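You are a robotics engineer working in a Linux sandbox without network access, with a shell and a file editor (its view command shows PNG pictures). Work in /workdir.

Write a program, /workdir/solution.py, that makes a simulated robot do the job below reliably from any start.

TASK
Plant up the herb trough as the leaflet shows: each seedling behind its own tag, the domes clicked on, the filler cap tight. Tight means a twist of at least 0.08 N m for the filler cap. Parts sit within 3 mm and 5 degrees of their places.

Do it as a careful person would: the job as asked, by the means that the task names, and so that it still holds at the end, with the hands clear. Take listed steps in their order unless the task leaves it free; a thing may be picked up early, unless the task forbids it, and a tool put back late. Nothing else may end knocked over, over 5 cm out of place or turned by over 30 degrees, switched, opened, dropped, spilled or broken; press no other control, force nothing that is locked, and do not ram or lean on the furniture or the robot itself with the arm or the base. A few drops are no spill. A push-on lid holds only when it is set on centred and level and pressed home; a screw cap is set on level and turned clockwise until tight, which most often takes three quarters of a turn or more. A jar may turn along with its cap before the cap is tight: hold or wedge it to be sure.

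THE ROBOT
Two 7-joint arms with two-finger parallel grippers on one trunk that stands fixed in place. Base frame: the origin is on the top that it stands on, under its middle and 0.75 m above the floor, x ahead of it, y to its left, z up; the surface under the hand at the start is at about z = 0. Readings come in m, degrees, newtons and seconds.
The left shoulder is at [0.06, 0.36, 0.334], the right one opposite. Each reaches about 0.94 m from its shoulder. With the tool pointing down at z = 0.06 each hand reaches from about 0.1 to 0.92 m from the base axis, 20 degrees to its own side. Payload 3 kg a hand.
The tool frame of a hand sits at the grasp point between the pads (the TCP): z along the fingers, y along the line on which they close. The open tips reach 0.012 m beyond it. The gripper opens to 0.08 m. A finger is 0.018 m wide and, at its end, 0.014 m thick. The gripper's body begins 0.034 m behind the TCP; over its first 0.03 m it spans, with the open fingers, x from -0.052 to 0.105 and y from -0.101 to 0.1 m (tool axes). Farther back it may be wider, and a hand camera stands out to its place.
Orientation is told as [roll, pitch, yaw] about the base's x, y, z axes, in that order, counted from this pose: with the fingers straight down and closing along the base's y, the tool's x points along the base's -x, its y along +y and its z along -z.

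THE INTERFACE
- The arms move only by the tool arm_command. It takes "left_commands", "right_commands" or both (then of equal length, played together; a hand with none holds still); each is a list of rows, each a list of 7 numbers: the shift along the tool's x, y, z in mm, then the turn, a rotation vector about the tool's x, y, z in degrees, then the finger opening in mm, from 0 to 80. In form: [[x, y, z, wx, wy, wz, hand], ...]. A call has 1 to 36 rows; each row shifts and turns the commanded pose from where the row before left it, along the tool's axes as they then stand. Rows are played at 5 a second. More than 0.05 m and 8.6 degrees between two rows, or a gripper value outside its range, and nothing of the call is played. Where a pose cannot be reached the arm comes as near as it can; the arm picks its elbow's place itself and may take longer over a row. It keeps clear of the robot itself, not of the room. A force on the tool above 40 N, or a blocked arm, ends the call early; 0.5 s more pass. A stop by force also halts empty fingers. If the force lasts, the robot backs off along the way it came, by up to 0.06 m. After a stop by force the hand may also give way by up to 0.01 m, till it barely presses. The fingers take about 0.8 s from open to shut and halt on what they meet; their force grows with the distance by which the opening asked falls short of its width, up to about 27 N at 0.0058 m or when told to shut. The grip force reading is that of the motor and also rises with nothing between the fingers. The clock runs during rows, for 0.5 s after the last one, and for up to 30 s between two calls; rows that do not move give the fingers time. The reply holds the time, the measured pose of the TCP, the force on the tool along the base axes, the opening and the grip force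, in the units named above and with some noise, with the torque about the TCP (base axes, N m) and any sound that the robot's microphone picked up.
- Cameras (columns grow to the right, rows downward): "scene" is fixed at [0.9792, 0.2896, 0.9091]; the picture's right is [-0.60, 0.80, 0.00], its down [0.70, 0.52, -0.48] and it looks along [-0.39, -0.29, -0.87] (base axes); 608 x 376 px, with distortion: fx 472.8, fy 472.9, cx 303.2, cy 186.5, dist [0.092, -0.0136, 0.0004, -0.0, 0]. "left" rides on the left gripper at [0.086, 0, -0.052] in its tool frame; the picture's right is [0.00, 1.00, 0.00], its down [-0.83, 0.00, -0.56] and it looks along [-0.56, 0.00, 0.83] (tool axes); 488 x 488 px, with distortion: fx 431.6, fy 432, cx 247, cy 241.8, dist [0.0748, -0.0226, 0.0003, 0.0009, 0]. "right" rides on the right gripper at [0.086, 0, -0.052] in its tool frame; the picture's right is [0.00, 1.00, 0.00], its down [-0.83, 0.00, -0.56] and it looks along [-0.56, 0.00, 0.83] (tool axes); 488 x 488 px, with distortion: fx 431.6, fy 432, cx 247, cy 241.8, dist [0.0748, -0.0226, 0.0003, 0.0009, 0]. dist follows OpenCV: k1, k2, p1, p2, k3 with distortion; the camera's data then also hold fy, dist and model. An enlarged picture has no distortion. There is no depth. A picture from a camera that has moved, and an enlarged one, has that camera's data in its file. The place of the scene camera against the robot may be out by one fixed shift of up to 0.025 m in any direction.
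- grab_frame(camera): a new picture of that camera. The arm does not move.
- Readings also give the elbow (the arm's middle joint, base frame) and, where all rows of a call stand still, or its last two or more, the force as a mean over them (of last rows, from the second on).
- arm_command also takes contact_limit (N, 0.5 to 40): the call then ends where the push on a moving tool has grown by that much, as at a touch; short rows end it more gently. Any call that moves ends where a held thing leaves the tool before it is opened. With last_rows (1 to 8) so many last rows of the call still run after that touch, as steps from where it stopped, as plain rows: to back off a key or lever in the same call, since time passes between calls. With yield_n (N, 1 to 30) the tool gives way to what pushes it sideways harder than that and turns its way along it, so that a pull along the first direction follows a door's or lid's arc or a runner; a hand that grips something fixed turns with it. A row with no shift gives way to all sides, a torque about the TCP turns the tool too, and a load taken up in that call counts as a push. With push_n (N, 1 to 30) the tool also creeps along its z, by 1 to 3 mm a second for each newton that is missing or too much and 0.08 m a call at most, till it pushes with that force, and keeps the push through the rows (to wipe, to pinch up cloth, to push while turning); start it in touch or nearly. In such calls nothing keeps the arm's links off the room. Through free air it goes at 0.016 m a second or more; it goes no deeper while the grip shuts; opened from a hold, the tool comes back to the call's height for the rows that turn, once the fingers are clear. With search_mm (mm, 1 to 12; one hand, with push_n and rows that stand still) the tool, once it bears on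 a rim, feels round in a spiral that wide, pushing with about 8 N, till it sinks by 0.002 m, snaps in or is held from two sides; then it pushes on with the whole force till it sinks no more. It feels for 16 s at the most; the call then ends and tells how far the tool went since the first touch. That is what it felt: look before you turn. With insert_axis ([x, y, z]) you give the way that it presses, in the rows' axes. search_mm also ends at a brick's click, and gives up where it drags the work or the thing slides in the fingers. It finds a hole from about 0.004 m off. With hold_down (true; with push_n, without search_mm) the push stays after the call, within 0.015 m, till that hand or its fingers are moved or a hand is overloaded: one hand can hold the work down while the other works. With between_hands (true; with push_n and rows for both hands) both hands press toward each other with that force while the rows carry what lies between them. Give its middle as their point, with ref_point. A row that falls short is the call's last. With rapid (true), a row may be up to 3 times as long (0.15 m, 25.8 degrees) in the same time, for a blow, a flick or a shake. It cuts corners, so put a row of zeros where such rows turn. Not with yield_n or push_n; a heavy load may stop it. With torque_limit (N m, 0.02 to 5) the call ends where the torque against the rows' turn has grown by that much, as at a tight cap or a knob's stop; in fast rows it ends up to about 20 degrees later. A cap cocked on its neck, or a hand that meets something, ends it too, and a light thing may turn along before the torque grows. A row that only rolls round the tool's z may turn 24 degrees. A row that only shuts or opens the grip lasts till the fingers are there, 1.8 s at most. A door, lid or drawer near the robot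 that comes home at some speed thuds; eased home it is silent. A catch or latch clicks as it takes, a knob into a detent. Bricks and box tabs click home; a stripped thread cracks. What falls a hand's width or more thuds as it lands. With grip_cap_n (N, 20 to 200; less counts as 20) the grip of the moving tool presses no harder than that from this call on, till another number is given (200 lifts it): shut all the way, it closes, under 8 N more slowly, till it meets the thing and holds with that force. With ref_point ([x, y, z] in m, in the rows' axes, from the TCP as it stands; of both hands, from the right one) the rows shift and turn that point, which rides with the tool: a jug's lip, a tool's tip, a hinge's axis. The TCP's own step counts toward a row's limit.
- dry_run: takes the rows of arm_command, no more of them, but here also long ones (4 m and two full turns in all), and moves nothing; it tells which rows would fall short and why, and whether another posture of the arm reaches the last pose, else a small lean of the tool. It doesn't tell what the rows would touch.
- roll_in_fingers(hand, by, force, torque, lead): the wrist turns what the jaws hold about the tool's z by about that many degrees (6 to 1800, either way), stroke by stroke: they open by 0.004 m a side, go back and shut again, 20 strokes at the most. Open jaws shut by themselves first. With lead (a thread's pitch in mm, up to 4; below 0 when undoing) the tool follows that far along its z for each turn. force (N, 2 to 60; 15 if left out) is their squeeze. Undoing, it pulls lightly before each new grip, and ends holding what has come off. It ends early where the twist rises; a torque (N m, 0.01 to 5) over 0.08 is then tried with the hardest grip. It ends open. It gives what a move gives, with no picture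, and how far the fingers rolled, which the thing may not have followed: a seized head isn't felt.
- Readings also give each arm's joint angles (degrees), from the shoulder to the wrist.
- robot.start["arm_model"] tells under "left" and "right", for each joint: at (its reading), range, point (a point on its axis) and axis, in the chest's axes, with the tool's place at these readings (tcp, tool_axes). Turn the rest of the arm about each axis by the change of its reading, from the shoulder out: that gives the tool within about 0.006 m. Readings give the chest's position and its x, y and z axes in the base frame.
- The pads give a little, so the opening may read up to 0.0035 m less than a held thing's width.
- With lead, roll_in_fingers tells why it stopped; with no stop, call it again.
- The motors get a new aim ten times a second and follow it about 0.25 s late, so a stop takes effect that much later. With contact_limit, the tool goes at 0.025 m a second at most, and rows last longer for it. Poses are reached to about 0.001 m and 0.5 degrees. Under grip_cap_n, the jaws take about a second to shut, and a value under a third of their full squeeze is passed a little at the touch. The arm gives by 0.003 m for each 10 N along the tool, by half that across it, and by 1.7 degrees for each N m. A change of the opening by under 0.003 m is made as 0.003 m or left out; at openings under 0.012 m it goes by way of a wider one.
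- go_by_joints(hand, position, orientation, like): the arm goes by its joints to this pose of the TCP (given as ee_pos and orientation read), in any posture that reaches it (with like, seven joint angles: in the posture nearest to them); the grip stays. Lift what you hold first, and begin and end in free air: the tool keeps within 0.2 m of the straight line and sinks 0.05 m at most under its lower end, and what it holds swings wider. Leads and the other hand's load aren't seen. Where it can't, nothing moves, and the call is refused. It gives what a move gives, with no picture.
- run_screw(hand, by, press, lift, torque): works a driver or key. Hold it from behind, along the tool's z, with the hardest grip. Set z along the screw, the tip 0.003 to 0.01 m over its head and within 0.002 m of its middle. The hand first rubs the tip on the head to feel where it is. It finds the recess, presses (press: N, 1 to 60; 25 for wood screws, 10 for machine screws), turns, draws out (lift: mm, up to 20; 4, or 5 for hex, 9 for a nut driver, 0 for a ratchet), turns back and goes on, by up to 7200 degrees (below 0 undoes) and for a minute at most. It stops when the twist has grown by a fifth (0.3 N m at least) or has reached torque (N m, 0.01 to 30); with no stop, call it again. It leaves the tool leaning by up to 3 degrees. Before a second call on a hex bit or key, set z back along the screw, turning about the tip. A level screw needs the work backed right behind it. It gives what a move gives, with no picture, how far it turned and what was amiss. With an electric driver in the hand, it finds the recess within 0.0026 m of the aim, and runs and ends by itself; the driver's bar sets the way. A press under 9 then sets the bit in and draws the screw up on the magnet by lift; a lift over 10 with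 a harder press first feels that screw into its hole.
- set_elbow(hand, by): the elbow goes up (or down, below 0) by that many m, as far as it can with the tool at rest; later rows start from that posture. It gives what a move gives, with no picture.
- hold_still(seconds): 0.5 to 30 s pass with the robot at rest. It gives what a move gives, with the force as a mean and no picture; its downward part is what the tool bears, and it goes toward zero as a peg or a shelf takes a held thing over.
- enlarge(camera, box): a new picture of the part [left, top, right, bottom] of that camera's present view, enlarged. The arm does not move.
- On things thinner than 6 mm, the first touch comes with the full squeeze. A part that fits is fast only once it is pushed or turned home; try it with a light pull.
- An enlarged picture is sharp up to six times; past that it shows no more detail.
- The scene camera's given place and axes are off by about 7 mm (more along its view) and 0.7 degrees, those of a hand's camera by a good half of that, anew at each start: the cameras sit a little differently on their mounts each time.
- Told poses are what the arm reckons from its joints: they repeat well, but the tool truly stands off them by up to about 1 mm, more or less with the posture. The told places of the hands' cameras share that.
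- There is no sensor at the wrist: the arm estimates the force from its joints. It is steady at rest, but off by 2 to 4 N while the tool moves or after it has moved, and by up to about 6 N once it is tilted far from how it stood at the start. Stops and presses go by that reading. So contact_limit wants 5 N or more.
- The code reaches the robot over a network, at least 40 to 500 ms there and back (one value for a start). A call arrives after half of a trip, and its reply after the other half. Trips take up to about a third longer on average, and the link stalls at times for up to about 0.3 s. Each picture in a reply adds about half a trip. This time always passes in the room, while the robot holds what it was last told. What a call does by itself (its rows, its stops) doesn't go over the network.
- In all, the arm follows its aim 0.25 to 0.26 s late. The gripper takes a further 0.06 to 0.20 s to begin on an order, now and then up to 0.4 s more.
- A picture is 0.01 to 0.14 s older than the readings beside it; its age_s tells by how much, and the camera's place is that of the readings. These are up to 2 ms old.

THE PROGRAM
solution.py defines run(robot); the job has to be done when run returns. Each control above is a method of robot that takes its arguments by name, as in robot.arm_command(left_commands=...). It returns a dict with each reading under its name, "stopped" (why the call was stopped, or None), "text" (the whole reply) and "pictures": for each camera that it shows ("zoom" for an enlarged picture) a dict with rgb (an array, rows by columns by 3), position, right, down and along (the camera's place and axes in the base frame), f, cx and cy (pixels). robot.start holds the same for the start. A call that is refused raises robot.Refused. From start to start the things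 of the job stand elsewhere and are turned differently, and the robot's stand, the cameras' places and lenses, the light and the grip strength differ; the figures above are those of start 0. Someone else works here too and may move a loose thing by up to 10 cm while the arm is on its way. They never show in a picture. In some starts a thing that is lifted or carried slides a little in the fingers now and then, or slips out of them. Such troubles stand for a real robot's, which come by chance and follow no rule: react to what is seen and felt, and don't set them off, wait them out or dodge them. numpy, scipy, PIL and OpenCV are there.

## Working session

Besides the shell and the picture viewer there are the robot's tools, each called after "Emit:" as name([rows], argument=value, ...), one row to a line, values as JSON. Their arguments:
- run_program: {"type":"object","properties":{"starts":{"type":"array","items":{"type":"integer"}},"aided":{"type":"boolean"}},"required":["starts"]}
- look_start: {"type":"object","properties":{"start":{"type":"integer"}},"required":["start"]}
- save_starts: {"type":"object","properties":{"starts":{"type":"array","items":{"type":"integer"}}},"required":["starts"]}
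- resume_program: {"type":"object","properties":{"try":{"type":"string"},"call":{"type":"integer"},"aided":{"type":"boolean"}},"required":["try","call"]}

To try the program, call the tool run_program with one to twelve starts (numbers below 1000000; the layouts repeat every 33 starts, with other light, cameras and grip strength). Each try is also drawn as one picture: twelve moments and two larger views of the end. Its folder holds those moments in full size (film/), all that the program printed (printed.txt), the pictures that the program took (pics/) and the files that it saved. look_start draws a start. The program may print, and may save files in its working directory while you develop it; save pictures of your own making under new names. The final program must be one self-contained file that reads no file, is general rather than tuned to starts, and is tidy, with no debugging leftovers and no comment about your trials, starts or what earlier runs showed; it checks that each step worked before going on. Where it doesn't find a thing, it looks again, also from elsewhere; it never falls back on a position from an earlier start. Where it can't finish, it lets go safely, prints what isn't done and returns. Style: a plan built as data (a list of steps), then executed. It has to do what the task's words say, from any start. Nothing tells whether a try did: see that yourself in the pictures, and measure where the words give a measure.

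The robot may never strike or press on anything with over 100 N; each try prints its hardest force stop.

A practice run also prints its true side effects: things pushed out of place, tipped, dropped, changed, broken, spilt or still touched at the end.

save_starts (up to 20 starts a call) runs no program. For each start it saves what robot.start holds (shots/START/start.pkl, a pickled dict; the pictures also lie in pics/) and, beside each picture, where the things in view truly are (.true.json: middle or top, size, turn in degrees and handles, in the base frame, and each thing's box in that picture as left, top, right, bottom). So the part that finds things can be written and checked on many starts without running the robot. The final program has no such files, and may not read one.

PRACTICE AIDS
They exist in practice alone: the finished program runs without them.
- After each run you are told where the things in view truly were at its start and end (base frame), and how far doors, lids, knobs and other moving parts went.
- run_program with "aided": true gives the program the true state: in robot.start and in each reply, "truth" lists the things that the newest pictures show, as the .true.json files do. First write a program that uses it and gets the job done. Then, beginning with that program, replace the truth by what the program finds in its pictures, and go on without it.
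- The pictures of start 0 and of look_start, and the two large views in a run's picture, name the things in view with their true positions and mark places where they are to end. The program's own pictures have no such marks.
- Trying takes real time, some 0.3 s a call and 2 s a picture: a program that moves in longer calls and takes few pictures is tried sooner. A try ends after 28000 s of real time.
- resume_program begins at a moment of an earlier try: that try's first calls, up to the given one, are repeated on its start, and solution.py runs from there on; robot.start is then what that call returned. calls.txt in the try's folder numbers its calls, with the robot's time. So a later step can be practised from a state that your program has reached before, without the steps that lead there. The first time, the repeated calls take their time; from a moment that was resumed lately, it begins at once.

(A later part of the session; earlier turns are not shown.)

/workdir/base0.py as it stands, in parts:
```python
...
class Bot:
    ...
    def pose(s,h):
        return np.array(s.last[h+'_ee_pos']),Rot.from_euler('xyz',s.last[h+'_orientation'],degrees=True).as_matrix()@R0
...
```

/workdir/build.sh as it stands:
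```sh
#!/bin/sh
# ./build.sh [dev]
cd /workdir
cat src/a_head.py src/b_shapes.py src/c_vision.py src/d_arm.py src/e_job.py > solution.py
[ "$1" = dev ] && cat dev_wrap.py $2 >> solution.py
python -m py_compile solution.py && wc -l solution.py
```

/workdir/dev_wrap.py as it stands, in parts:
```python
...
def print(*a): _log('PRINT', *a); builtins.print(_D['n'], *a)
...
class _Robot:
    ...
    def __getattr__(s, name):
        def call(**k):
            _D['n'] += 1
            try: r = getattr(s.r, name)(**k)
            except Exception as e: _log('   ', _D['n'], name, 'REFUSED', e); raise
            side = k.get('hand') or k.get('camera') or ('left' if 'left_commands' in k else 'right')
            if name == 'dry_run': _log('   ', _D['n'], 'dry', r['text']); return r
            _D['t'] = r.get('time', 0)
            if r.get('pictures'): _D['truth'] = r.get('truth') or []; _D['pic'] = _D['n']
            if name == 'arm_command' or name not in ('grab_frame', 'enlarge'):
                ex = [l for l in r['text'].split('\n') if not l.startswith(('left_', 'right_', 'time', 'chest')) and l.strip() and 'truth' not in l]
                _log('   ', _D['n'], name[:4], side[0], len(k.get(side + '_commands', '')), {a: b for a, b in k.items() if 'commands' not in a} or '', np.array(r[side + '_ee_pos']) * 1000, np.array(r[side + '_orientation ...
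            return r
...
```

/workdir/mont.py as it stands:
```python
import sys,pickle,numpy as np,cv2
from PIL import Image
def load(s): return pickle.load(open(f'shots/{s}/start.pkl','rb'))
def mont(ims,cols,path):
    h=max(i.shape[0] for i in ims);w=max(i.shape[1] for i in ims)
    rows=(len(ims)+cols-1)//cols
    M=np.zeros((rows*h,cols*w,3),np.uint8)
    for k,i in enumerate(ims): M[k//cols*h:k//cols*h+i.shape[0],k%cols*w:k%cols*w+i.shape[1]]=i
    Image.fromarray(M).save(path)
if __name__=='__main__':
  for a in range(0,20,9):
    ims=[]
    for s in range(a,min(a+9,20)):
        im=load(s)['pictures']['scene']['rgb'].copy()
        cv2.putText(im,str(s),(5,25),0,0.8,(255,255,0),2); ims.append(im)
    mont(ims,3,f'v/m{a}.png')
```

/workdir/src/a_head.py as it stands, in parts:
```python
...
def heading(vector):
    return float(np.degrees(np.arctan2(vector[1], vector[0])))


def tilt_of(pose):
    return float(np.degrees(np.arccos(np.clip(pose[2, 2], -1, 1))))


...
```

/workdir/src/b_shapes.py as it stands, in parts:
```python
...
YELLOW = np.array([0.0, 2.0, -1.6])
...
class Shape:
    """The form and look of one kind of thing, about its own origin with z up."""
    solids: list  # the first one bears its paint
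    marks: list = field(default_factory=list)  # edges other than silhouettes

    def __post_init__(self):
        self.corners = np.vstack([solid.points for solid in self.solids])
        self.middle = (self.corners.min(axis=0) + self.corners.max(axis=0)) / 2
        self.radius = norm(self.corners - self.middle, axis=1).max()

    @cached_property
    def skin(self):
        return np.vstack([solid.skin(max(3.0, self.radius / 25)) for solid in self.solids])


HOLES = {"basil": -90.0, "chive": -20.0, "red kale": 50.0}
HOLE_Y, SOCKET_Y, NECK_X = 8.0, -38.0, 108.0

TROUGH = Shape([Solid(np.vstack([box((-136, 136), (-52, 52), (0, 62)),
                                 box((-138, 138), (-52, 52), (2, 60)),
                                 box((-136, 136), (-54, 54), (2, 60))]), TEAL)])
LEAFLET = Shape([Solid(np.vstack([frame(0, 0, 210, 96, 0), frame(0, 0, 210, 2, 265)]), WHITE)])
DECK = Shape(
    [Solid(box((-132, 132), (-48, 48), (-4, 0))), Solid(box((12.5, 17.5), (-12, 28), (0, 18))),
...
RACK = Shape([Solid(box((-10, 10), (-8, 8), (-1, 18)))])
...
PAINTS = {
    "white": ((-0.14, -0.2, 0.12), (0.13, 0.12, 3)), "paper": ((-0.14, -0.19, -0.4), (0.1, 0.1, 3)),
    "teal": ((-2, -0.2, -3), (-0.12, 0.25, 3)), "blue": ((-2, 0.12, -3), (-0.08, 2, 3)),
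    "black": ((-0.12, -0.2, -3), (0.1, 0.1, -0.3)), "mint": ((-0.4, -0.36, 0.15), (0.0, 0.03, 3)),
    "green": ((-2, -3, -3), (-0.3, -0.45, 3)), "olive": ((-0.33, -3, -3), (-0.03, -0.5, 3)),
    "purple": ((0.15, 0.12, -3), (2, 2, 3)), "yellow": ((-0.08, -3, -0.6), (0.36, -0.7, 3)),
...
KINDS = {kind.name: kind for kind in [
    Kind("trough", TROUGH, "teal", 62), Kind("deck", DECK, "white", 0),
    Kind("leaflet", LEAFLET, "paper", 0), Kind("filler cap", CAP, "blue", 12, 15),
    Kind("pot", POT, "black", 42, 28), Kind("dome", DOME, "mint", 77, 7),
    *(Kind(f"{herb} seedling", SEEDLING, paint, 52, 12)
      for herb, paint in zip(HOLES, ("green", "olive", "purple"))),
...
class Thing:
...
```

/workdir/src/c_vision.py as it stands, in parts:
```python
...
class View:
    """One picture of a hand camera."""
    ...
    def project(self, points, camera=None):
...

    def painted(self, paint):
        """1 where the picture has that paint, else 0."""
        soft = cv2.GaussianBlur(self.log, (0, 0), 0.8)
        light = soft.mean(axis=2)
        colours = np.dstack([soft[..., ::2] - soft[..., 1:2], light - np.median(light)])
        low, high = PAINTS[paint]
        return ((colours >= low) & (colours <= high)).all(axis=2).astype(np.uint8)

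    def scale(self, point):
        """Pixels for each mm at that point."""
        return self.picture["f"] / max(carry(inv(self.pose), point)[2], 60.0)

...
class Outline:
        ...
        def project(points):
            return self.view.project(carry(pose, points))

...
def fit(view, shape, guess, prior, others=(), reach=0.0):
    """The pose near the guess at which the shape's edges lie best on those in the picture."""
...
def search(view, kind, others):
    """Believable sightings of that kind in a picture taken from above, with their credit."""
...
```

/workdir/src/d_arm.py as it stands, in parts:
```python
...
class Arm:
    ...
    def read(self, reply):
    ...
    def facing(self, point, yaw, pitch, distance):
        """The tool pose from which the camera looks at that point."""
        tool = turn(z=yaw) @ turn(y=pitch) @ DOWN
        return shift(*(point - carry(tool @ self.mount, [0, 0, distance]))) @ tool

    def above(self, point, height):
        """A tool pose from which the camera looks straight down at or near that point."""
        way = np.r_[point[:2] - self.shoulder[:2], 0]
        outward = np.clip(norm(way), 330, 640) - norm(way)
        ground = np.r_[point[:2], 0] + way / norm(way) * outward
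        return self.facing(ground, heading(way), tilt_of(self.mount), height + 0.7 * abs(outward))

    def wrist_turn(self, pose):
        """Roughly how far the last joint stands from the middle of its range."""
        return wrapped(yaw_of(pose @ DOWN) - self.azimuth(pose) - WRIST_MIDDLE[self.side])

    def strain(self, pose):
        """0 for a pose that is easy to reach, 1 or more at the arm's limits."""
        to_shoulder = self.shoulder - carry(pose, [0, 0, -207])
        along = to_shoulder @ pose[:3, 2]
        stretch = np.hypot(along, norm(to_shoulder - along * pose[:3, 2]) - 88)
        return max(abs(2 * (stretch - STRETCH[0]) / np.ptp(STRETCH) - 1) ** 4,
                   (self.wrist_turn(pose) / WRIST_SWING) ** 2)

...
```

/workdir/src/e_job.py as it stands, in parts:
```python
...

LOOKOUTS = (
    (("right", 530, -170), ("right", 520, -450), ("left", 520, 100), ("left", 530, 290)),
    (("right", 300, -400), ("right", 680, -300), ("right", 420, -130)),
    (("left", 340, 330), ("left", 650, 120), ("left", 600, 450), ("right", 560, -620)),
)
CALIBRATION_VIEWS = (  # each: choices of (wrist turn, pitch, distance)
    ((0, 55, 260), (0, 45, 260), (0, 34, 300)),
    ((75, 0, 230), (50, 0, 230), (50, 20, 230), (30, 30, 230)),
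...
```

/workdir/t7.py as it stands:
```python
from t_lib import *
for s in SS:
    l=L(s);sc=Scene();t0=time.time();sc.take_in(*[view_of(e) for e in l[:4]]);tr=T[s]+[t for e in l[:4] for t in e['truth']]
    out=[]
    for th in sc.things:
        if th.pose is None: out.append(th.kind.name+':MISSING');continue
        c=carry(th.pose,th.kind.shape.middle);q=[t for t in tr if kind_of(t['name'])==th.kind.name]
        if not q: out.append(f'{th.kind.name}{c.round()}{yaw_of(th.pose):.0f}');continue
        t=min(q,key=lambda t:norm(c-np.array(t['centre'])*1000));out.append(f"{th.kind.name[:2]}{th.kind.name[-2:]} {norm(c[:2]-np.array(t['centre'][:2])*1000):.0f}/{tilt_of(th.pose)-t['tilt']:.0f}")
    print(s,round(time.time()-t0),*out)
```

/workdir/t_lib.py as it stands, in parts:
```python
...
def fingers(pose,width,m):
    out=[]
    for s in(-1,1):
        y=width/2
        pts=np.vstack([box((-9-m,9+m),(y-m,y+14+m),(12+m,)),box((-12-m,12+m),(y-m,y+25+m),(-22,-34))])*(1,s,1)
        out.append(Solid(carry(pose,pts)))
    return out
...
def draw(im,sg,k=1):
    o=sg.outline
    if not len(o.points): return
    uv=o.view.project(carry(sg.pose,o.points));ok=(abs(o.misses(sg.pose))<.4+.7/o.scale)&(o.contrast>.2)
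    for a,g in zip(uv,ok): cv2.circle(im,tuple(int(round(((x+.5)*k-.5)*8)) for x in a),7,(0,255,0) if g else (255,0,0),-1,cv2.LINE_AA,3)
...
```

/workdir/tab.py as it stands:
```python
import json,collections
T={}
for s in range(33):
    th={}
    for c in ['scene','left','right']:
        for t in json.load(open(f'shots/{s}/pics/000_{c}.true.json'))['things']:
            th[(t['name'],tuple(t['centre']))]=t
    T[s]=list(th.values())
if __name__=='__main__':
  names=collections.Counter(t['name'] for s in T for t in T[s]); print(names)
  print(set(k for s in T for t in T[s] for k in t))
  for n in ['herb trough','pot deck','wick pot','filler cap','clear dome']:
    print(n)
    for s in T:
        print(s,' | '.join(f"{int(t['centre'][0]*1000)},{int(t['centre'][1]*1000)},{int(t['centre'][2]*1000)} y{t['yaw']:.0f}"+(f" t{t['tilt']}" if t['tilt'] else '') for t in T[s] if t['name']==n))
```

```bash
cd /workdir && cut -c1-260 runs/013_start3/log.txt | head -34; cat >> t_lib.py <<'E'
import glob
def R(run,s):
    f=open(glob.glob(f'runs/{int(run):03d}_start{s}*/log.pkl')[0],'rb');pics={};fits=[]
    while True:
        try: e=pickle.load(f)
        except Exception: break
        if e['what']=='pic': pics[e['n']]=e
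        else: fits.append(e)
    return pics,fits
def SH(n): return RACK if n=='rack' else KINDS[n[:-1]].standing if n.endswith('+') else KINDS[n].shape
def V(e):
    p=dict(e['pic']);p['rgb']=cv2.imdecode(p['rgb'],1)
    return View(p,np.eye(4) if e['trim'] is None else e['trim'],fingers(e['pose'],e['width'],7 if e['trim'] is None else .7))
def OT(f): return [Thing(None,SH(n),p) for n,p in f['others']]
def refit(pics,f): return fit(V(pics[f['n']]),SH(f['shape']),f['guess'],f['prior'],OT(f),f['reach'])
E
cat > pv.py <<'E'
"""pv.py run start n1 n2 ... : pictures with their fits drawn"""
from t_lib import *
import sys,os
pics,fits=R(sys.argv[1],sys.argv[2]);ims=[]
ns=[int(a) for a in sys.argv[3:] if '-' not in a]+[n for a in sys.argv[3:] if '-' in a for n in pics if int(a.split('-')[0])<=n<=int(a.split('-')[1])]
k=float(os.environ.get('K',1 if len(ns)<9 else .75))
for n in sorted(ns):
    im=cv2.resize(V(pics[n]).picture['rgb'],None,fx=k,fy=k,interpolation=cv2.INTER_AREA);best={}
    for f in fits:
        if f['n']==n and f['shape']!='?' and f['score']>=best.get(f['shape'],f)['score']: best[f['shape']]=f
    for f in best.values(): draw(im,refit(pics,f),k)
    cv2.putText(im,f"{n} "+' '.join(f"{a[-4:]}{f['score']:.2f}" for a,f in best.items()),(3,14),0,.5,(255,255,0),1);ims.append(im)
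mont(ims,min(len(ims),int(1960/488/k)),'v/a.png')
E
python pv.py 13 3 0-20
```

```text
    1 arm_ l 10  [400.1 557.9 359.9] [0. 0. 0.] F [0.6 1.4 0.3] w79.9 g0.0 left joints allow a turn about the tool's z of: [230.0, -200.0]
    2 arm_ r 15  [ 567.7 -153.6  408.8] [-0.1 34.  22.2] F [-0.5 -0.8 -1.8] w79.9 g0.1 right joints allow a turn about the tool's z of: [120.0, -220.0]
    4 arm_ r 14  [ 560.2 -456.5  409.5] [ -0.1  34.5 -11.1] F [-1.7  0.3  0.2] w79.9 g0.0 right joints allow a turn about the tool's z of: [120.0, -210.0]
    6 arm_ r 12  [ 399.8 -558.   360.3] [-0.1  0.  -0.1] F [ 1.2  0.9 -1.9] w79.9 g0.0 right joints allow a turn about the tool's z of: [200.0, -230.0]
    7 arm_ l 21  [556.8  78.5 409.5] [  0.1  34.3 -29.6] F [2.7 1.  1.2] w79.9 g0.2 left joints allow a turn about the tool's z of: [240.0, -120.0]
    9 arm_ l 11  [572.1 283.1 409.5] [ 0.  34.1 -8.3] F [2.1 0.8 0.6] w79.9 g0.1 left joints allow a turn about the tool's z of: [220.0, -120.0]
> take_in t0 r17
  scene trough [456.2 -48.6  -7. ] y-95.9 l[0.4 0.8]
  scene deck [ 486.2 -427.    20.6] y-177.0 l[ 0.4 -0.2]
  scene filler cap [ 461.5 -251.5    2.6] y-5.1 l[-0.1  1.3]
  scene pot [ 385.3 -312.6    4.1] y3.4 l[ 0.5 -0.3]
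  scene pot [ 480.4 -319.8    3.6] y-0.8 l[ 0.4 -0.1]
  scene pot [ 577.4 -238.6    2.8] y-3.6 l[-0.7 -0.1]
  scene dome [436.8 356.3  -4. ] y13.7 l[1.1 2. ]
  scene dome [413.8 186.8  -3. ] y3.3 l[-0.4  0.5]
  scene dome [424.7 272.8  -6.8] y-5.3 l[-0.1  0.2]
  scene basil seedling [521.4 258.1   2.4] y-5.6 l[-0.   0.3]
  scene chive seedling [531.4 340.2   1. ] y-2.7 l[ 0.3 -0.5]
  scene red kale seedling [508.4 173.2   2.6] y-12.7 l[-0.3 -0. ]
  scene basil tag [613.8 330.9   1.4] y81.9 l[-0.1 -2.4]
  scene red kale tag [601.8 246.7   1.9] y82.4 l[-0.6 -1.9]
  missing ['leaflet', 'chive tag']
    11 arm_ l 15  [399.6 557.5 360.2] [ 0.   0.3 -0.1] F [ 2.8  2.1 -0.2] w79.9 g0.1 left joints allow a turn about the tool's z of: [230.0, -200.0]
    12 arm_ r 12  [ 426.2 -419.8  468.8] [ 0.  33.9 -9.4] F [ 0.2 -0.1 -1.3] w79.9 g0.0 right joints allow a turn about the tool's z of: [120.0, -210.0]
    14 arm_ r 15  [ 667.2 -317.   417.3] [ 0.2 34.1  3.1] F [-0.1 -0.6 -1. ] w79.9 g0.1 right hand out of reach, approached as far as the arm can: row 10 (row 10: the arm is stretched; short by 0.012 m and 1.0 degrees) | right joints allow a turn about the too
Traceback (most recent call last):
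  File "solution.py", line 1322, in run
    try: _run(_Robot(robot))
         ~~~~^^^^^^^^^^^^^^^
  File "solution.py", line 1240, in run
    job.survey(job.scene.things)
    ~~~~~~~~~~^^^^^^^^^^^^^^^^^^
  File "solution.py", line 907, in survey
    self.scene.take_in(*[self.view_from_above(self.arms[side], (x, y), 500)
```

View /workdir/v/a.png

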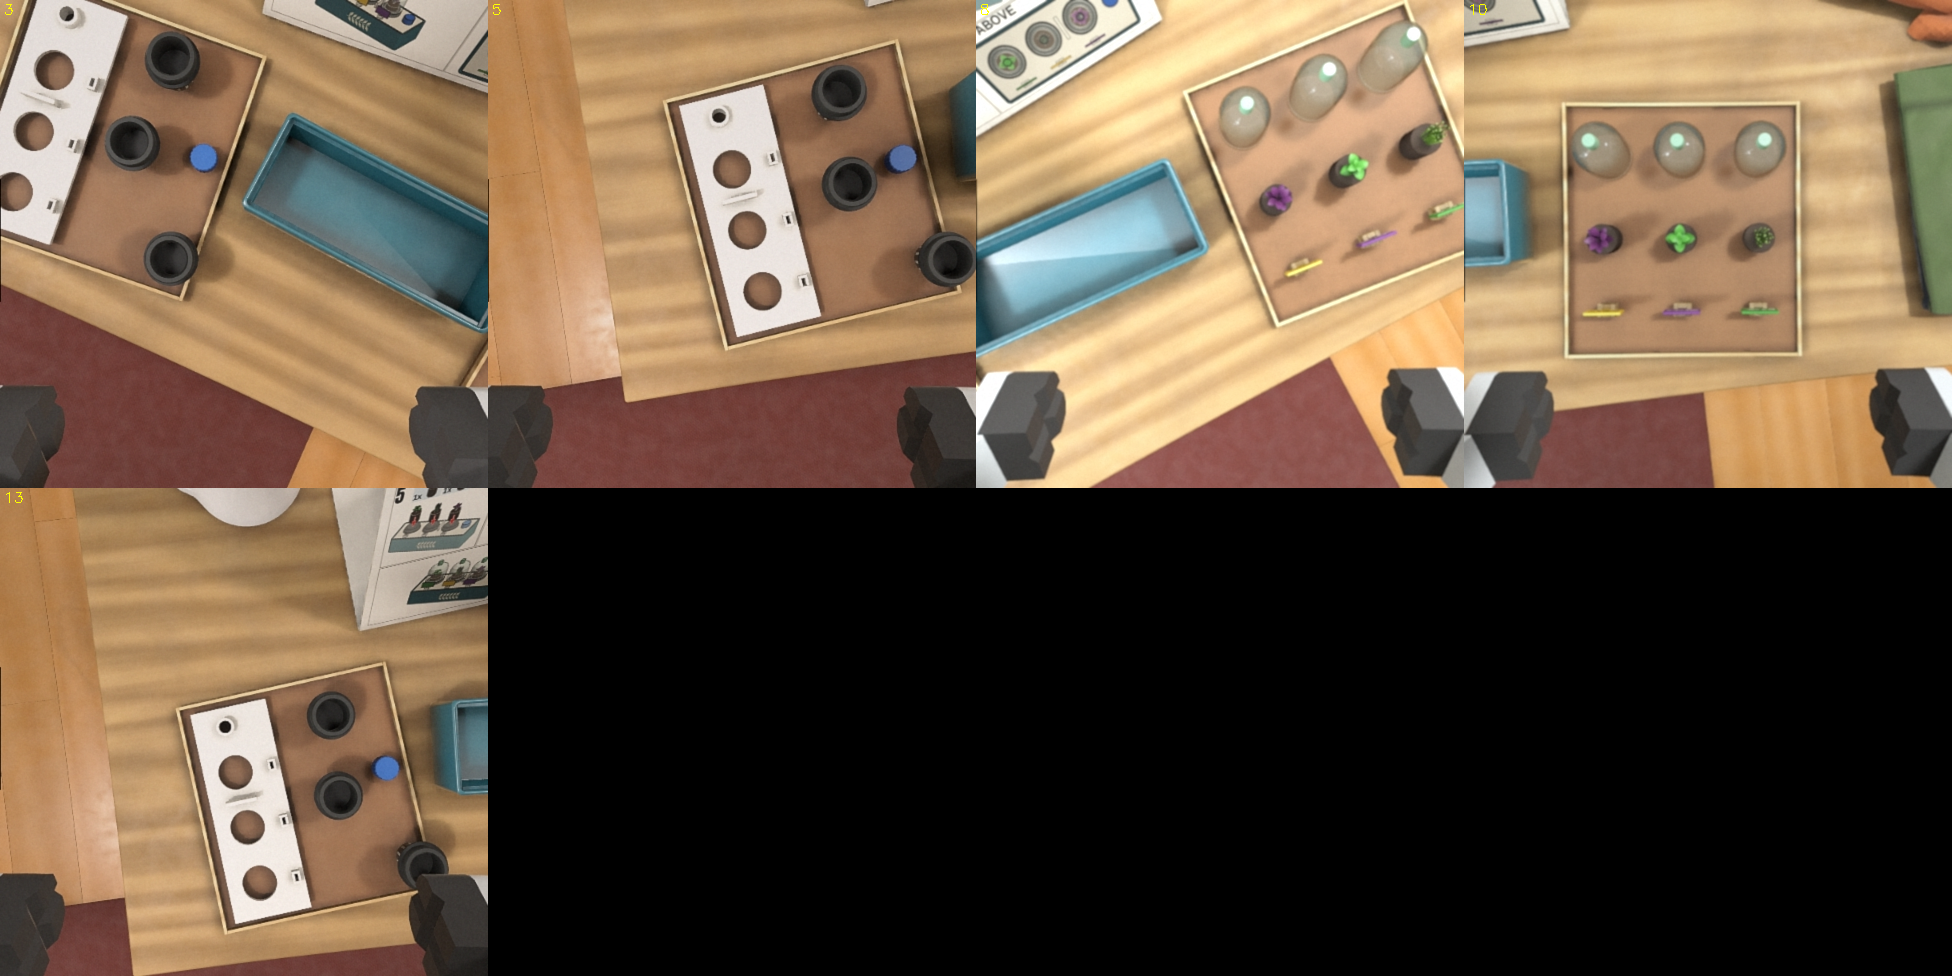

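```bash
cd /workdir && cat > t8.py <<'E'
from t_lib import *
pics,_=R(13,3);v=V(pics[10]);u=v.project(np.array([[590,163,40.]]))[0].round().astype(int)
soft=cv2.GaussianBlur(v.log,(0,0),.8)
for r in range(u[1]-8,u[1]+8): c=soft[r,u[0]-12];print(v.picture['rgb'][r,u[0]-12],np.array([c[0]-c[1],c[2]-c[1],c@YELLOW]))
print(v.picture['rgb'][200,370],soft[200,370]@YELLOW)
for n in(3,8,10,13):
    v=V(pics[n]);print(n,[(round(c,2),round(s.score,2),round(s.outline.seen,2),s.pose[:3,3]) for c,k,s in search(v,KINDS['leaflet'],[])])
E
python t8.py
```

```text
[174 135 102] [ 0.23 -0.27  2.43]
[173 135  95] [ 0.23 -0.33  2.52]
[177 140  88] [ 0.22 -0.43  2.7 ]
[181 146  75] [ 0.2  -0.59  2.97]
[186 155  64] [ 0.17 -0.72  3.21]
[204 180  75] [ 0.12 -0.74  3.3 ]
[236 218 108] [ 0.08 -0.67  3.22]
[240 225 120] [ 0.07 -0.6   3.12]
[210 194 105] [ 0.09 -0.55  3.  ]
[164 143  81] [ 0.13 -0.49  2.81]
[141 112  72] [ 0.19 -0.39  2.57]
[141 110  81] [ 0.22 -0.29  2.4 ]
[146 113  87] [ 0.23 -0.25  2.33]
[155 120  92] [ 0.24 -0.24  2.33]
[168 129 100] [ 0.24 -0.23  2.35]
[176 136 105] [ 0.24 -0.24  2.38]
[226 193 143] 2.571364784240722
3 [(1.2, 0.79, 0.16, array([ 410.78, -484.63,   -0.01])), (1.2, 0.79, 0.16, array([ 410.78, -484.63,   -0.01]))]
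8 []
10 []
13 [(1.45, 0.97, 0.15, array([182.02, -46.25,  -0.04])), (1.47, 1.0, 0.15, array([182.02, -46.28,   0.03])), (1.47, 1.0, 0.15, array([182.02, -46.28,   0.03]))]
```

```bash
cd /workdir && python - <<'E'
p='src/c_vision.py';s=open(p).read()
a=s.index("    def painted(");b=s.index("    def scale(")
s=s[:a]+'''    @cached_property
    def colours(self):
        """Each pixel's paint values; the wood's yellow tells how washed out the picture is."""
        soft = cv2.GaussianBlur(self.log, (0, 0), 0.8)
        hues, light = soft[..., ::2] - soft[..., 1:2], soft.mean(axis=2)
        vividness = np.clip(np.percentile(hues[..., 1], 15) / -0.4, 0.7, 1.1)
        return np.dstack([hues / vividness, light - np.median(light)])

    def painted(self, paint):
        """1 where the picture has that paint, else 0."""
        return cv2.inRange(self.colours, *np.array(PAINTS[paint], float)) & 1

'''+s[b:]
open(p,'w').write(s)
p='src/d_arm.py';s=open(p).read()
a=s.index("    def above(");b=s.index("    def wrist_turn(")
s=s[:a]+'''    def above(self, point, distance):
        """The tool pose from which the camera looks down at that point as steeply as it can."""
        ground = np.r_[point[:2], 0.0]
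        poses = [self.facing(ground, heading(ground - self.shoulder), tilt_of(self.mount) + slant,
                             distance) for slant in (0, -10, 10, -20, 20, -30, 30, -40)]
        return min(poses, key=lambda pose: max(self.strain(pose), 0.8))

'''+s[b:]
open(p,'w').write(s)
p='src/e_job.py';s=open(p).read()
a=s.index("LOOKOUTS");b=s.index("CALIBRATION_VIEWS")
s=s[:a]+'''LOOKOUTS = (
    (("right", 500, -140), ("right", 390, -330), ("right", 520, -450),
     ("left", 470, 110), ("left", 510, 290)),
    (("right", 270, -420), ("right", 640, -300), ("right", 380, -130), ("right", 620, -80)),
    (("left", 330, 200), ("left", 620, 150), ("left", 560, 450), ("right", 520, -620)),
)
'''+s[b:]
open(p,'w').write(s)
p='dev_wrap.py';s=open(p).read()
s=s.replace("and 'truth' not in l","and 'truth' not in l and 'joints allow' not in l").replace("r.get('time', 0)","r.get('time', _D['t'])")
open(p,'w').write(s)
E
OMP_NUM_THREADS=1 python t7.py | sed 's/ [a-z][a-z][a-z][a-z] [0-9]*\/-\?[0-9]//g'; ./build.sh dev
```

```text
0 13 leaflet[215. -29. 132.]-99 pot:MISSING
2 13 leaflet[ 108. -159.  132.]-172 pot:MISSING basil tag:MISSING
5 11 leaflet[243. -89. 132.]92
9 13 leaflet[217. -31. 132.]86 basil tag:MISSING
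13 9 basil seedling:MISSING red kale seedling:MISSING basil tag:MISSING chive tag:MISSING red kale tag:MISSING
21 13 leaflet[203. -52. 132.]-103
22 10 leaflet[ 259. -127.  132.]89 red kale seedling:MISSING chive tag:MISSING
28 12 leaflet[227. -48. 132.]86 basil tag:MISSING
1328 solution.py
```

Emit:
run_program(starts=[3], aided=true)

```text
start 3: the program ran to its end; ended at 1102 s after 477 calls; force stops 0; side effects: none; picture: runs/014_start3/film.png
truly, at the start (base frame, m): herb trough middle [0.456, -0.047, 0.031], turned 84.0 degrees; pot deck middle [0.484, -0.424, 0.025], turned -177.0 degrees; wick pot middle [0.574, -0.235, 0.032], turned 152.0 degrees; basil seedling middle [0.523, 0.258, 0.036], turned 82.0 degrees; basil tag middle [0.615, 0.331, 0.025], turned 82.0 degrees; wick pot middle [0.478, -0.318, 0.032], turned 93.0 degrees; chive seedling middle [0.536, 0.343, 0.038], turned 82.0 degrees; chive tag middle [0.59, 0.163, 0.025], turned 82.0 degrees; wick pot middle [0.384, -0.311, 0.032], turned -94.0 degrees; red kale seedling middle [0.511, 0.174, 0.035], turned 82.0 degrees; red kale tag middle [0.602, 0.247, 0.025], turned 82.0 degrees; filler cap middle [0.459, -0.249, 0.013], turned 128.0 degrees; clear dome middle [0.417, 0.188, 0.047], turned 82.0 degrees; clear dome middle [0.429, 0.272, 0.047], turned 82.0 degrees; clear dome middle [0.442, 0.356, 0.047], turned 82.0 degrees; parts tray middle [0.513, 0.26, 0.012], turned 82.0 degrees
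truly, at the end (base frame, m): herb trough middle [0.456, -0.047, 0.031], turned 84.0 degrees; pot deck middle [0.456, -0.048, 0.067], turned 84.0 degrees; wick pot middle [0.439, -0.137, 0.048], turned 130.0 degrees; basil seedling middle [0.439, -0.15, 0.09], turned 43.0 degrees; basil tag middle [0.615, 0.331, 0.025], turned 82.0 degrees; wick pot middle [0.446, -0.068, 0.048], turned 148.0 degrees; chive seedling middle [0.536, 0.343, 0.038], turned 82.0 degrees; chive tag middle [0.59, 0.163, 0.025], turned 82.0 degrees; wick pot middle [0.453, 0.002, 0.048], turned 26.0 degrees; red kale seedling middle [0.511, 0.174, 0.035], turned 82.0 degrees; red kale tag middle [0.602, 0.247, 0.025], turned 82.0 degrees; filler cap middle [0.459, 0.06, 0.069], turned -29.0 degrees; clear dome middle [0.417, 0.188, 0.047], turned 82.0 degrees; clear dome middle [0.429, 0.272, 0.047], turned 82.0 degrees; clear dome middle [0.442, 0.356, 0.047], turned 82.0 degrees; folded shorts middle [0.519, 0.672, 0.024], turned 89.0 degrees
185 pot: the fingers did not close on the pot
195 pot: the pot is not where it was
259 basil seedling: the basil seedling did not go down into its seat
296 basil seedling: the basil seedling is not to be seen
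326 basil seedling: the basil seedling is not to be seen
356 basil seedling: the basil seedling is not to be seen
416 basil seedling: the basil seedling is not to be seen
476 basil seedling: the basil seedling is not to be seen
477 Not done: basil seedling, chive seedling, red kale seedling, basil tag, chive tag, red kale tag, dome, dome, dome
```

```bash
cd /workdir && cat > lg.sh <<'E'
#!/bin/sh
# lg.sh run start from to
awk -v a=$3 -v b=$4 '/^    [0-9]/{n=$1} n>=a&&n<=b' runs/$(printf %03d $1)_start$2/log.txt | sed 's/  */ /g; s/\[ /[/g; s/ \]/]/g; s/contact_limit/cl/; s/stopped: the force on the tool changed by as much as was asked/TOUCH/; s/arm_ //' | cut -c1-${5:-190}
E
chmod +x lg.sh; ./lg.sh 14 3 13 105
```

```text
 13 l 15 [398.8 556.9 359.9] [0.3 0.3 0.5] F [2.7 0.9 0.2] w79.9 g0.1 
 14 r 13 [309.1 -430.8 408.] [0. 33.8 -15.6] F [0.8 -1.6 0.4] w79.9 g0.1 
 16 r 15 [610. -301.8 408.] [0. 24.3 5.7] F [-0.8 -1.3 0.5] w79.9 g0.0 
 18 r 13 [411.6 -105.7 409.2] [0. 34.3 36.] F [0.4 -2. -0.7] w79.9 g0.1 
 20 r 10 [592.9 -92.5 409.2] [-0.3 24.4 26.4] F [0.8 -0.7 0.] w79.9 g0.1 
> take_in t61 r61
 missing ['basil tag']
 22 r 21 [401.1 -558.1 358.9] [0.3 0.1 0.1] F [0.3 -1.4 0.] w79.9 g0.0 
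 23 l 17 [364.7 178.6 411.7] [0. 33.9 -31.] F [2.1 1.6 1.5] w79.9 g0.1 
 25 l 11 [592.2 160. 410.2] [0.2 24.5 -20.1] F [0.4 0.2 -0.8] w79.9 g0.1 
 27 l 14 [603.9 456.7 409.] [-0.4 34.1 10.] F [1.7 2.8 -0.9] w79.9 g0.1 
 29 l 12 [400. 558.6 359.2] [-0.1 0. 0.] F [0.1 2.3 0.5] w79.9 g0.0 
 30 r 16 [556.3 -638.9 408.6] [-0.1 34. -29.5] F [0.2 -0.5 1.2] w79.9 g0.1 
> take_in t86 r81
 scene red kale tag None
 missing ['basil tag', 'red kale tag']
> fit_part deck(0, 0, 60) t86 r83
 32 r 13 [526.8 -432.8 239.2] [-0.2 34.3 -9.] F [-1.3 -2.4 -0.1] w79.9 g0.0 
> take_in t92 r88
 missing ['basil tag', 'red kale tag']
> calibrate right t92 r88
 34 r 3 [526.7 -432.9 239.] [-0.2 34.3 -9.] F [-1.4 -2.5 -0.1] w56.0 g0.1 
 35 r 11 [584.3 -415.4 163.3] [0.4 54.7 6.5] F [-0.9 -1.2 -0.1] w56.0 g0.0 
 fit 36 deck 1.00 0.83 n250 [487. -427. 19.4] y-177.0 l[0.1 0.] d [0.9 0.2 -0.9] ERR [3. -3. 1.4] ty-177 tt0
 fit 36 deck 1.00 0.83 n250 [487. -427. 19.4] y-177.0 l[0.1 0.] d [-0. 0. -0.] ERR [3. -3. 1.4] ty-177 tt0
 37 r 29 [478.3 -469.7 159.2] [0.3 0.3 80.7] F [1.7 -0.6 -0.4] w56.0 g0.0 
 fit 38 deck 1.00 0.77 n246 [487.6 -424.8 21.] y-176.8 l[-0. 0.3] d [1.5 2.3 0.6] ERR [3.6 -0.8 3.] ty-177 tt0
 fit 38 deck 1.00 0.77 n246 [487.6 -424.8 21.] y-176.8 l[-0. 0.3] d [0. -0. 0.] ERR [3.6 -0.8 3.] ty-177 tt0
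 39 r 33 [471.5 -386.2 158.6] [0.3 -0.1 -68.5] F [-0.4 -1.7 0.2] w56.0 g0.0 
 fit 40 deck 1.00 0.78 n261 [482.7 -425.4 21.2] y-176.8 l[0. -0.4] d [-3.5 1.8 0.8] ERR [-1.4 -1.4 3.2] ty-177 tt0
 fit 40 deck 1.00 0.78 n261 [482.7 -425.4 21.2] y-176.8 l[0. -0.4] d [-0. -0. -0.] ERR [-1.4 -1.4 3.2] ty-177 tt0
 41 r 22 [465.1 -429. 271.4] [0.2 20.1 5.9] F [1.7 -1.2 -0.8] w56.0 g0.1 
 fit 42 deck 1.00 1.00 n227 [486.5 -426.9 20.9] y-176.9 l[0.3 -0.1] d [0.4 0.3 0.5] ERR [2.5 -2.9 2.9] ty-177 tt0
 fit 42 deck 1.00 1.00 n227 [486.5 -426.9 20.9] y-176.9 l[0.3 -0.1] d [-0. -0. 0.] ERR [2.5 -2.9 2.9] ty-177 tt0
 trims [None, (array([3.2, -0.5, 1.5]), [0.18, -0.14, -0.33])]
 43 r 18 [487.7 -21.3 288.1] [0.1 34. 38.3] F [0.4 -1.8 -2.2] w56.0 g0.1 
 fit 44 trough 0.94 0.95 n143 [455.4 -47.3 -0.3] y84.4 l[0.2 1.5] d [0. 0.8 2.2] ERR [0.2 -0.4 -0.4] ty84 tt0
> choose deck t122 r112
> pick right deck t122 r112
 45 r 21 [471.1 -434. 100.4] [0.3 0.5 93.3] F [1.3 -0.2 -1.1] w30.1 g0.0 
 fit 46 deck 1.00 0.53 n248 [485.2 -423.9 19.] y-176.6 l[-0.2 -0.] d [0.1 0.7 0.1] ERR [1.2 0.1 1.] ty-177 tt0
 47 r 2 [470.7 -433.1 100.4] [-0.5 0. 93.3] F [0.5 -1. -0.9] w30.1 g0.1 
 48 r 10 {'cl': 8} [470.2 -433.8 63.6] [0. 0. 93.8] F [0.3 -1.4 0.1] w30.1 g0.0 
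 fit 49 deck 1.00 0.38 n221 [484.8 -423.9 19.] y-176.5 l[-0.2 0.1] d [-0.4 0.1 -0.1] ERR [0.8 0.1 1.] ty-177 tt0
 50 r 2 [471.1 -432.5 63.5] [0. 0.5 93.3] F [0.7 0.1 0.7] w30.1 g0.1 
 51 r 2 [470.3 -432.9 63.4] [0. 0. 93.3] F [0.4 -0.3 -0.6] w30.1 g0.1 
 52 r 8 {'cl': 8} [470.1 -432.6 32.7] [0.4 0.3 93.7] F [-1.8 1.3 1.6] w30.1 g0.1 
 53 r 2 [469.9 -432.8 32.5] [-0.1 0.3 93.7] F [-1.2 -0.1 2.8] w30.1 g0.1 
 54 r 2 [471. -432.8 33.6] [-0.1 -0.2 93.2] F [-1.9 -0.7 2.] w30.1 g0.1 
 55 r 2 [470.6 -433.1 33.1] [0.3 0.3 93.6] F [-0.3 -1. -0.2] w30.1 g0.0 
 56 r 3 [470.5 -433.1 33.1] [0.3 0.3 93.6] F [-0.6 -0.7 -0.4] w4.7 g34.1 
 57 r 6 {'cl': 30} [470.3 -432.1 54.8] [0.4 0.3 93.6] F [0.7 -0.3 -2.7] w4.7 g34.1 
 58 r 3 [470.2 -433.4 78.2] [-0.1 0.4 93.5] F [-0.3 -0.3 -2.] w4.7 g34.2 
 held 59 ERR [0.3 -0.2 0.8] ty-176 tt0
> sight_load right t145 r134
 fit 59 deck 0.92 0.23 n159 [484.6 -424.2 64.1] y-176.2 l[-0.3 -0.3] d [0.3 0.1 0.2] ERR [0.5 -0.1 1.1] ty-176 tt0
> set_in right deck(0, 0, 60) t145 r134
 60 r 25 [449.6 -31.8 106.5] [0.4 0. -5.7] F [-1.2 0.3 -0.3] w4.7 g33.4 
 held 61 ERR [0.6 -0.7 3.7] ty84 tt3
> sight_load right t152 r143
 fit 61 deck 0.79 0.23 n164 [456.2 -47.5 91.5] y84.5 l[0.3 0.1] d [-0.4 0.2 -1.2] ERR [0.2 -0.6 2.5] ty84 tt3
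 fit 61 deck 0.98 0.24 n166 [456.1 -47.5 90.3] y84.5 l[0.6 2.8] d [-0.5 0.1 -2.5] ERR [0.5 -0.6 1.2] ty84 tt3
 fit 61 deck 0.97 0.24 n166 [456.3 -47.6 90.6] y84.5 l[0.5 1.8] d [-2.2 0.3 -3.4] ERR [0.5 -0.6 1.6] ty84 tt3
 fit 61 deck 0.97 0.24 n166 [456. -47.6 90.] y84.5 l[0.6 3.7] d [1.4 -0.1 -1.7] ERR [0.4 -0.6 1.] ty84 tt3
 fit 61 deck 0.79 0.24 n166 [456.4 -47.6 91.7] y84.5 l[0.2 -0.7] d [-3.7 0.5 -3.9] ERR [0.4 -0.6 2.7] ty84 tt3
 fit 61 deck 0.82 0.24 n167 [455.8 -47.6 89.5] y84.5 l[0.7 4.8] d [3.3 -0.3 -1.4] ERR [0.4 -0.6 0.5] ty84 tt3
 62 r 4 [448.2 -31. 86.] [0. -3. -6.1] F [-1.4 1. -0.7] w4.7 g34.1 
 63 r 2 [448.1 -30.9 87.2] [0. -3. -6.1] F [-1.8 1. -1.3] w4.7 g33.9 
 64 r 2 [448.3 -31.7 87.1] [0. -2.5 -5.6] F [-1.5 0.9 -1.6] w4.7 g33.9 
 held 65 ERR [1.3 0.4 0.9] ty84 tt0
> sight_load right t156 r149
 fit 65 deck 0.99 0.24 n166 [455.3 -47.6 70.9] y84.6 l[-0.1 0.4] d [0. 0. -0.] ERR [1.3 0.4 0.9] ty84 tt0
 66 r 2 {'cl': 7} [448.2 -31.6 83.6] [0.5 -2.9 -5.6] F [0. 1.1 -2.2] w4.7 g34.0 
 67 r 10 {'cl': 6} [448.6 -30.9 77.2] [0.1 -3. -6.] F [-0.8 0.3 -0.5] w4.7 g33.9 stopped in row 10 (right hand): the force on the tool changed by as much as was asked; the commanded pose now
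 68 r 3 [447.8 -30.9 77.3] [0.1 -3. -6.1] F [-2.2 0.3 0.2] w23.8 g0.0 
 69 r 6 [447.8 -31.2 207.] [0.1 -3. -6.1] F [0.4 -1.2 0.9] w23.8 g0.1 
> check_seated right deck deck(0, 0, 60) t164 r159
 fit 70 deck 0.99 0.75 n275 [455.6 -47. 61.3] y84.5 l[0. 0.2] d [0.2 0.3 1.3] ERR [0.6 -0. 1.3] ty84 tt0
> fit_part filler cap(108.0, 8.0, 1) t164 r159
 71 r 15 [501.3 -239.2 239.1] [-0.3 34.2 15.2] F [-0.3 -2.7 0.4] w23.8 g0.0 
> take_in t168 r163
 missing ['basil tag', 'red kale tag']
> choose filler cap t168 r163
> pick right filler cap t168 r164
 73 r 20 [460.3 -249.5 92.] [1.4 0.6 68.3] F [1.6 0.7 0.5] w43.7 g0.0 
 fit 74 filler cap 0.99 1.00 n135 [460.2 -248.8 4.5] y10.4 l[-0.5 1.] d [0.1 0.7 -3.2] ERR [1.3 0.3 -0.5] ty128 tt0
 75 r 2 [460.8 -248.4 92.1] [0.2 0. 68.3] F [1. 0.9 -0.2] w43.7 g0.0 
 76 r 2 [459.6 -249.4 92.] [-0.2 -0.2 68.3] F [2.8 0.7 -1.2] w43.7 g0.1 
 77 r 2 [460.9 -248.3 92.] [-0.3 -0.2 68.3] F [2.1 0.5 -0.5] w43.7 g0.1 
 78 r 10 {'cl': 8} [459.1 -249.4 53.9] [-0.1 0.3 68.7] F [0.5 -0.6 0.8] w43.7 g0.1 
 fit 79 filler cap 1.00 1.00 n137 [460.6 -248.6 4.6] y9.8 l[-0.2 -0.] d [0.4 0.2 0.1] ERR [1.6 0.4 -0.4] ty128 tt0
 80 r 2 [461.1 -249.2 53.9] [-0.1 0.3 68.7] F [-0.4 -1. 1.7] w43.7 g0.1 
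 81 r 2 [460.9 -248.5 53.9] [0.1 -0.2 68.2] F [-0.2 -1.8 0.8] w43.7 g0.0 
 82 r 8 {'cl': 8} [460.4 -248.3 24.4] [0.1 -0.2 68.2] F [1.2 -0.2 -0.2] w43.7 g0.0 
 83 r 2 [460.4 -248.3 24.5] [-0.1 0.3 68.7] F [0.4 0.8 0.1] w43.7 g0.0 
 84 r 3 [460.2 -248.4 24.2] [0. 0.3 68.7] F [0.4 0. -0.1] w29.0 g33.9 
 85 r 6 {'cl': 30} [460.7 -248.1 46.3] [0. 0.3 68.7] F [0.7 0.1 -1.1] w29.0 g34.0 
 86 r 3 [460.2 -249.2 69.] [0.2 -0.1 68.2] F [0.1 -0.4 -0.5] w29.0 g33.9 
 held 87 ERR [1.1 0.5 -1.9] ty127 tt0
> sight_load right t192 r185
 fit 87 filler cap 1.00 0.69 n97 [460.5 -249.3 50.] y8.2 l[0.4 0.1] d [0.4 0.2 0.9] ERR [1.5 0.7 -1.] ty127 tt0
> set_in right filler cap(108.0, 8.0, 1) t192 r185
 88 r 22 [457.1 61.4 113.5] [-0.1 0.4 84.8] F [0.8 -1.2 0.5] w29.0 g33.9 
 held 89 ERR [0.9 1.5 -0.5] ty144 tt0
> sight_load right t197 r193
 fit 89 filler cap 0.97 0.69 n97 [457.9 61.4 94.6] y24.8 l[-0.1 0.] d [-0. 0. 0.1] ERR [0.9 1.5 -0.4] ty144 tt0
 fit 89 deck 1.00 0.25 n447 [456.2 -46.4 60.6] y84.4 l[0.1 -0.] d [0.6 0.6 0.6] ERR [1.2 0.5 0.6] ty84 tt0
 90 r 3 [458. 61.7 94.9] [-0.1 0.4 84.3] F [-0.8 -0.3 1.1] w29.0 g33.6 
 91 r 2 [458.9 61.9 94.9] [0. -0.1 84.3] F [-0.2 -1. 0.2] w29.0 g34.0 
 92 r 2 [458. 61.7 95.] [0. -0.1 84.3] F [-0.3 -1.4 0.1] w29.0 g34.0 
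 held 93 ERR [1.1 1.1 -0.8] ty143 tt0
> sight_load right t201 r199
 fit 93 filler cap 1.00 0.70 n98 [458.1 62. 76.2] y24.3 l[0.4 0.] d [-0. -0.1 0.1] ERR [1.1 1. -0.8] ty143 tt0
 fit 93 deck 1.00 0.20 n374 [455.7 -46.4 60.7] y84.4 l[0.1 -0.] d [-0.5 0.1 0.1] ERR [0.7 0.6 0.7] ty84 tt0
 94 r 15 {'cl': 6} [458.4 61.3 83.8] [-0.1 0.4 84.3] F [-0.4 -0.2 2.] w29.0 g34.1 
 95 roll r 0 {'hand': 'right', 'by': 900, 'torque': 0.14, 'lead': 3} [458.1 60.8 79.1] [-0.1 1. 81.1] F [0.1 0.7 -0.1] w44.8 g0.0 fingers rolled: 534.0 | strokes: 6 | stopped: the twist at t
 96 r 3 [458.1 60.8 79.2] [-0.1 1. 81.1] F [0. 0.5 0.] w44.8 g0.2 
 97 r 4 [458.2 59.6 139.1] [-0.1 0.9 81.1] F [0.6 -2.2 0.2] w44.8 g0.1 
> check_seated right filler cap filler cap(108.0, 8.0, 1) t256 r282
 fit 98 deck 1.00 0.27 n361 [457.7 -47.3 60.7] y84.5 l[0.1 -0.] d [2. -0.9 0.] ERR [1.7 0.7 0.7] ty84 tt0
 fit 98 filler cap 0.93 1.00 n135 [460.2 61.2 60.4] y84.3 l[-0.4 -0.2] d [0.1 0.2 -1.4] ERR [1.1 0.3 -0.6] ty-29 tt0
> fit_part pot(-90.0, 8.0, -38.5) t256 r283
 99 r 23 [615.7 -225.1 239.] [0. 34.1 13.6] F [0. -0.8 -0.4] w44.8 g0.0 
> take_in t262 r287
 missing ['basil tag', 'red kale tag']
> choose pot t262 r287
> pick right pot t262 r288
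 101 r 20 [574.8 -236.3 125.8] [-0.5 0.5 61.3] F [-0.8 -1.3 0.] w65.9 g0.1 
 fit 102 pot 0.93 1.00 n203 [575.1 -235.8 4.8] y-1.8 l[-0.3 0.] d [-0.1 0.5 0.9] ERR [1.1 -0.7 -0.7] ty152 tt0
 103 r 2 [574.9 -235.5 125.5] [0. -0.2 60.8] F [0.2 -0.2 0.8] w65.9 g0.0 
 104 r 9 {'cl': 8} [575.1 -235.7 90.2] [0. -0.2 61.3] F [-0.5 -0.9 2.] w65.9 g0.0 
 fit 105 pot 0.90 1.00 n206 [575.3 -235.1 4.9] y5.8 l[-0.2 -0.1] d [0.2 0.7 0.1] ERR [1.3 -0. -0.6] ty152 tt0
```

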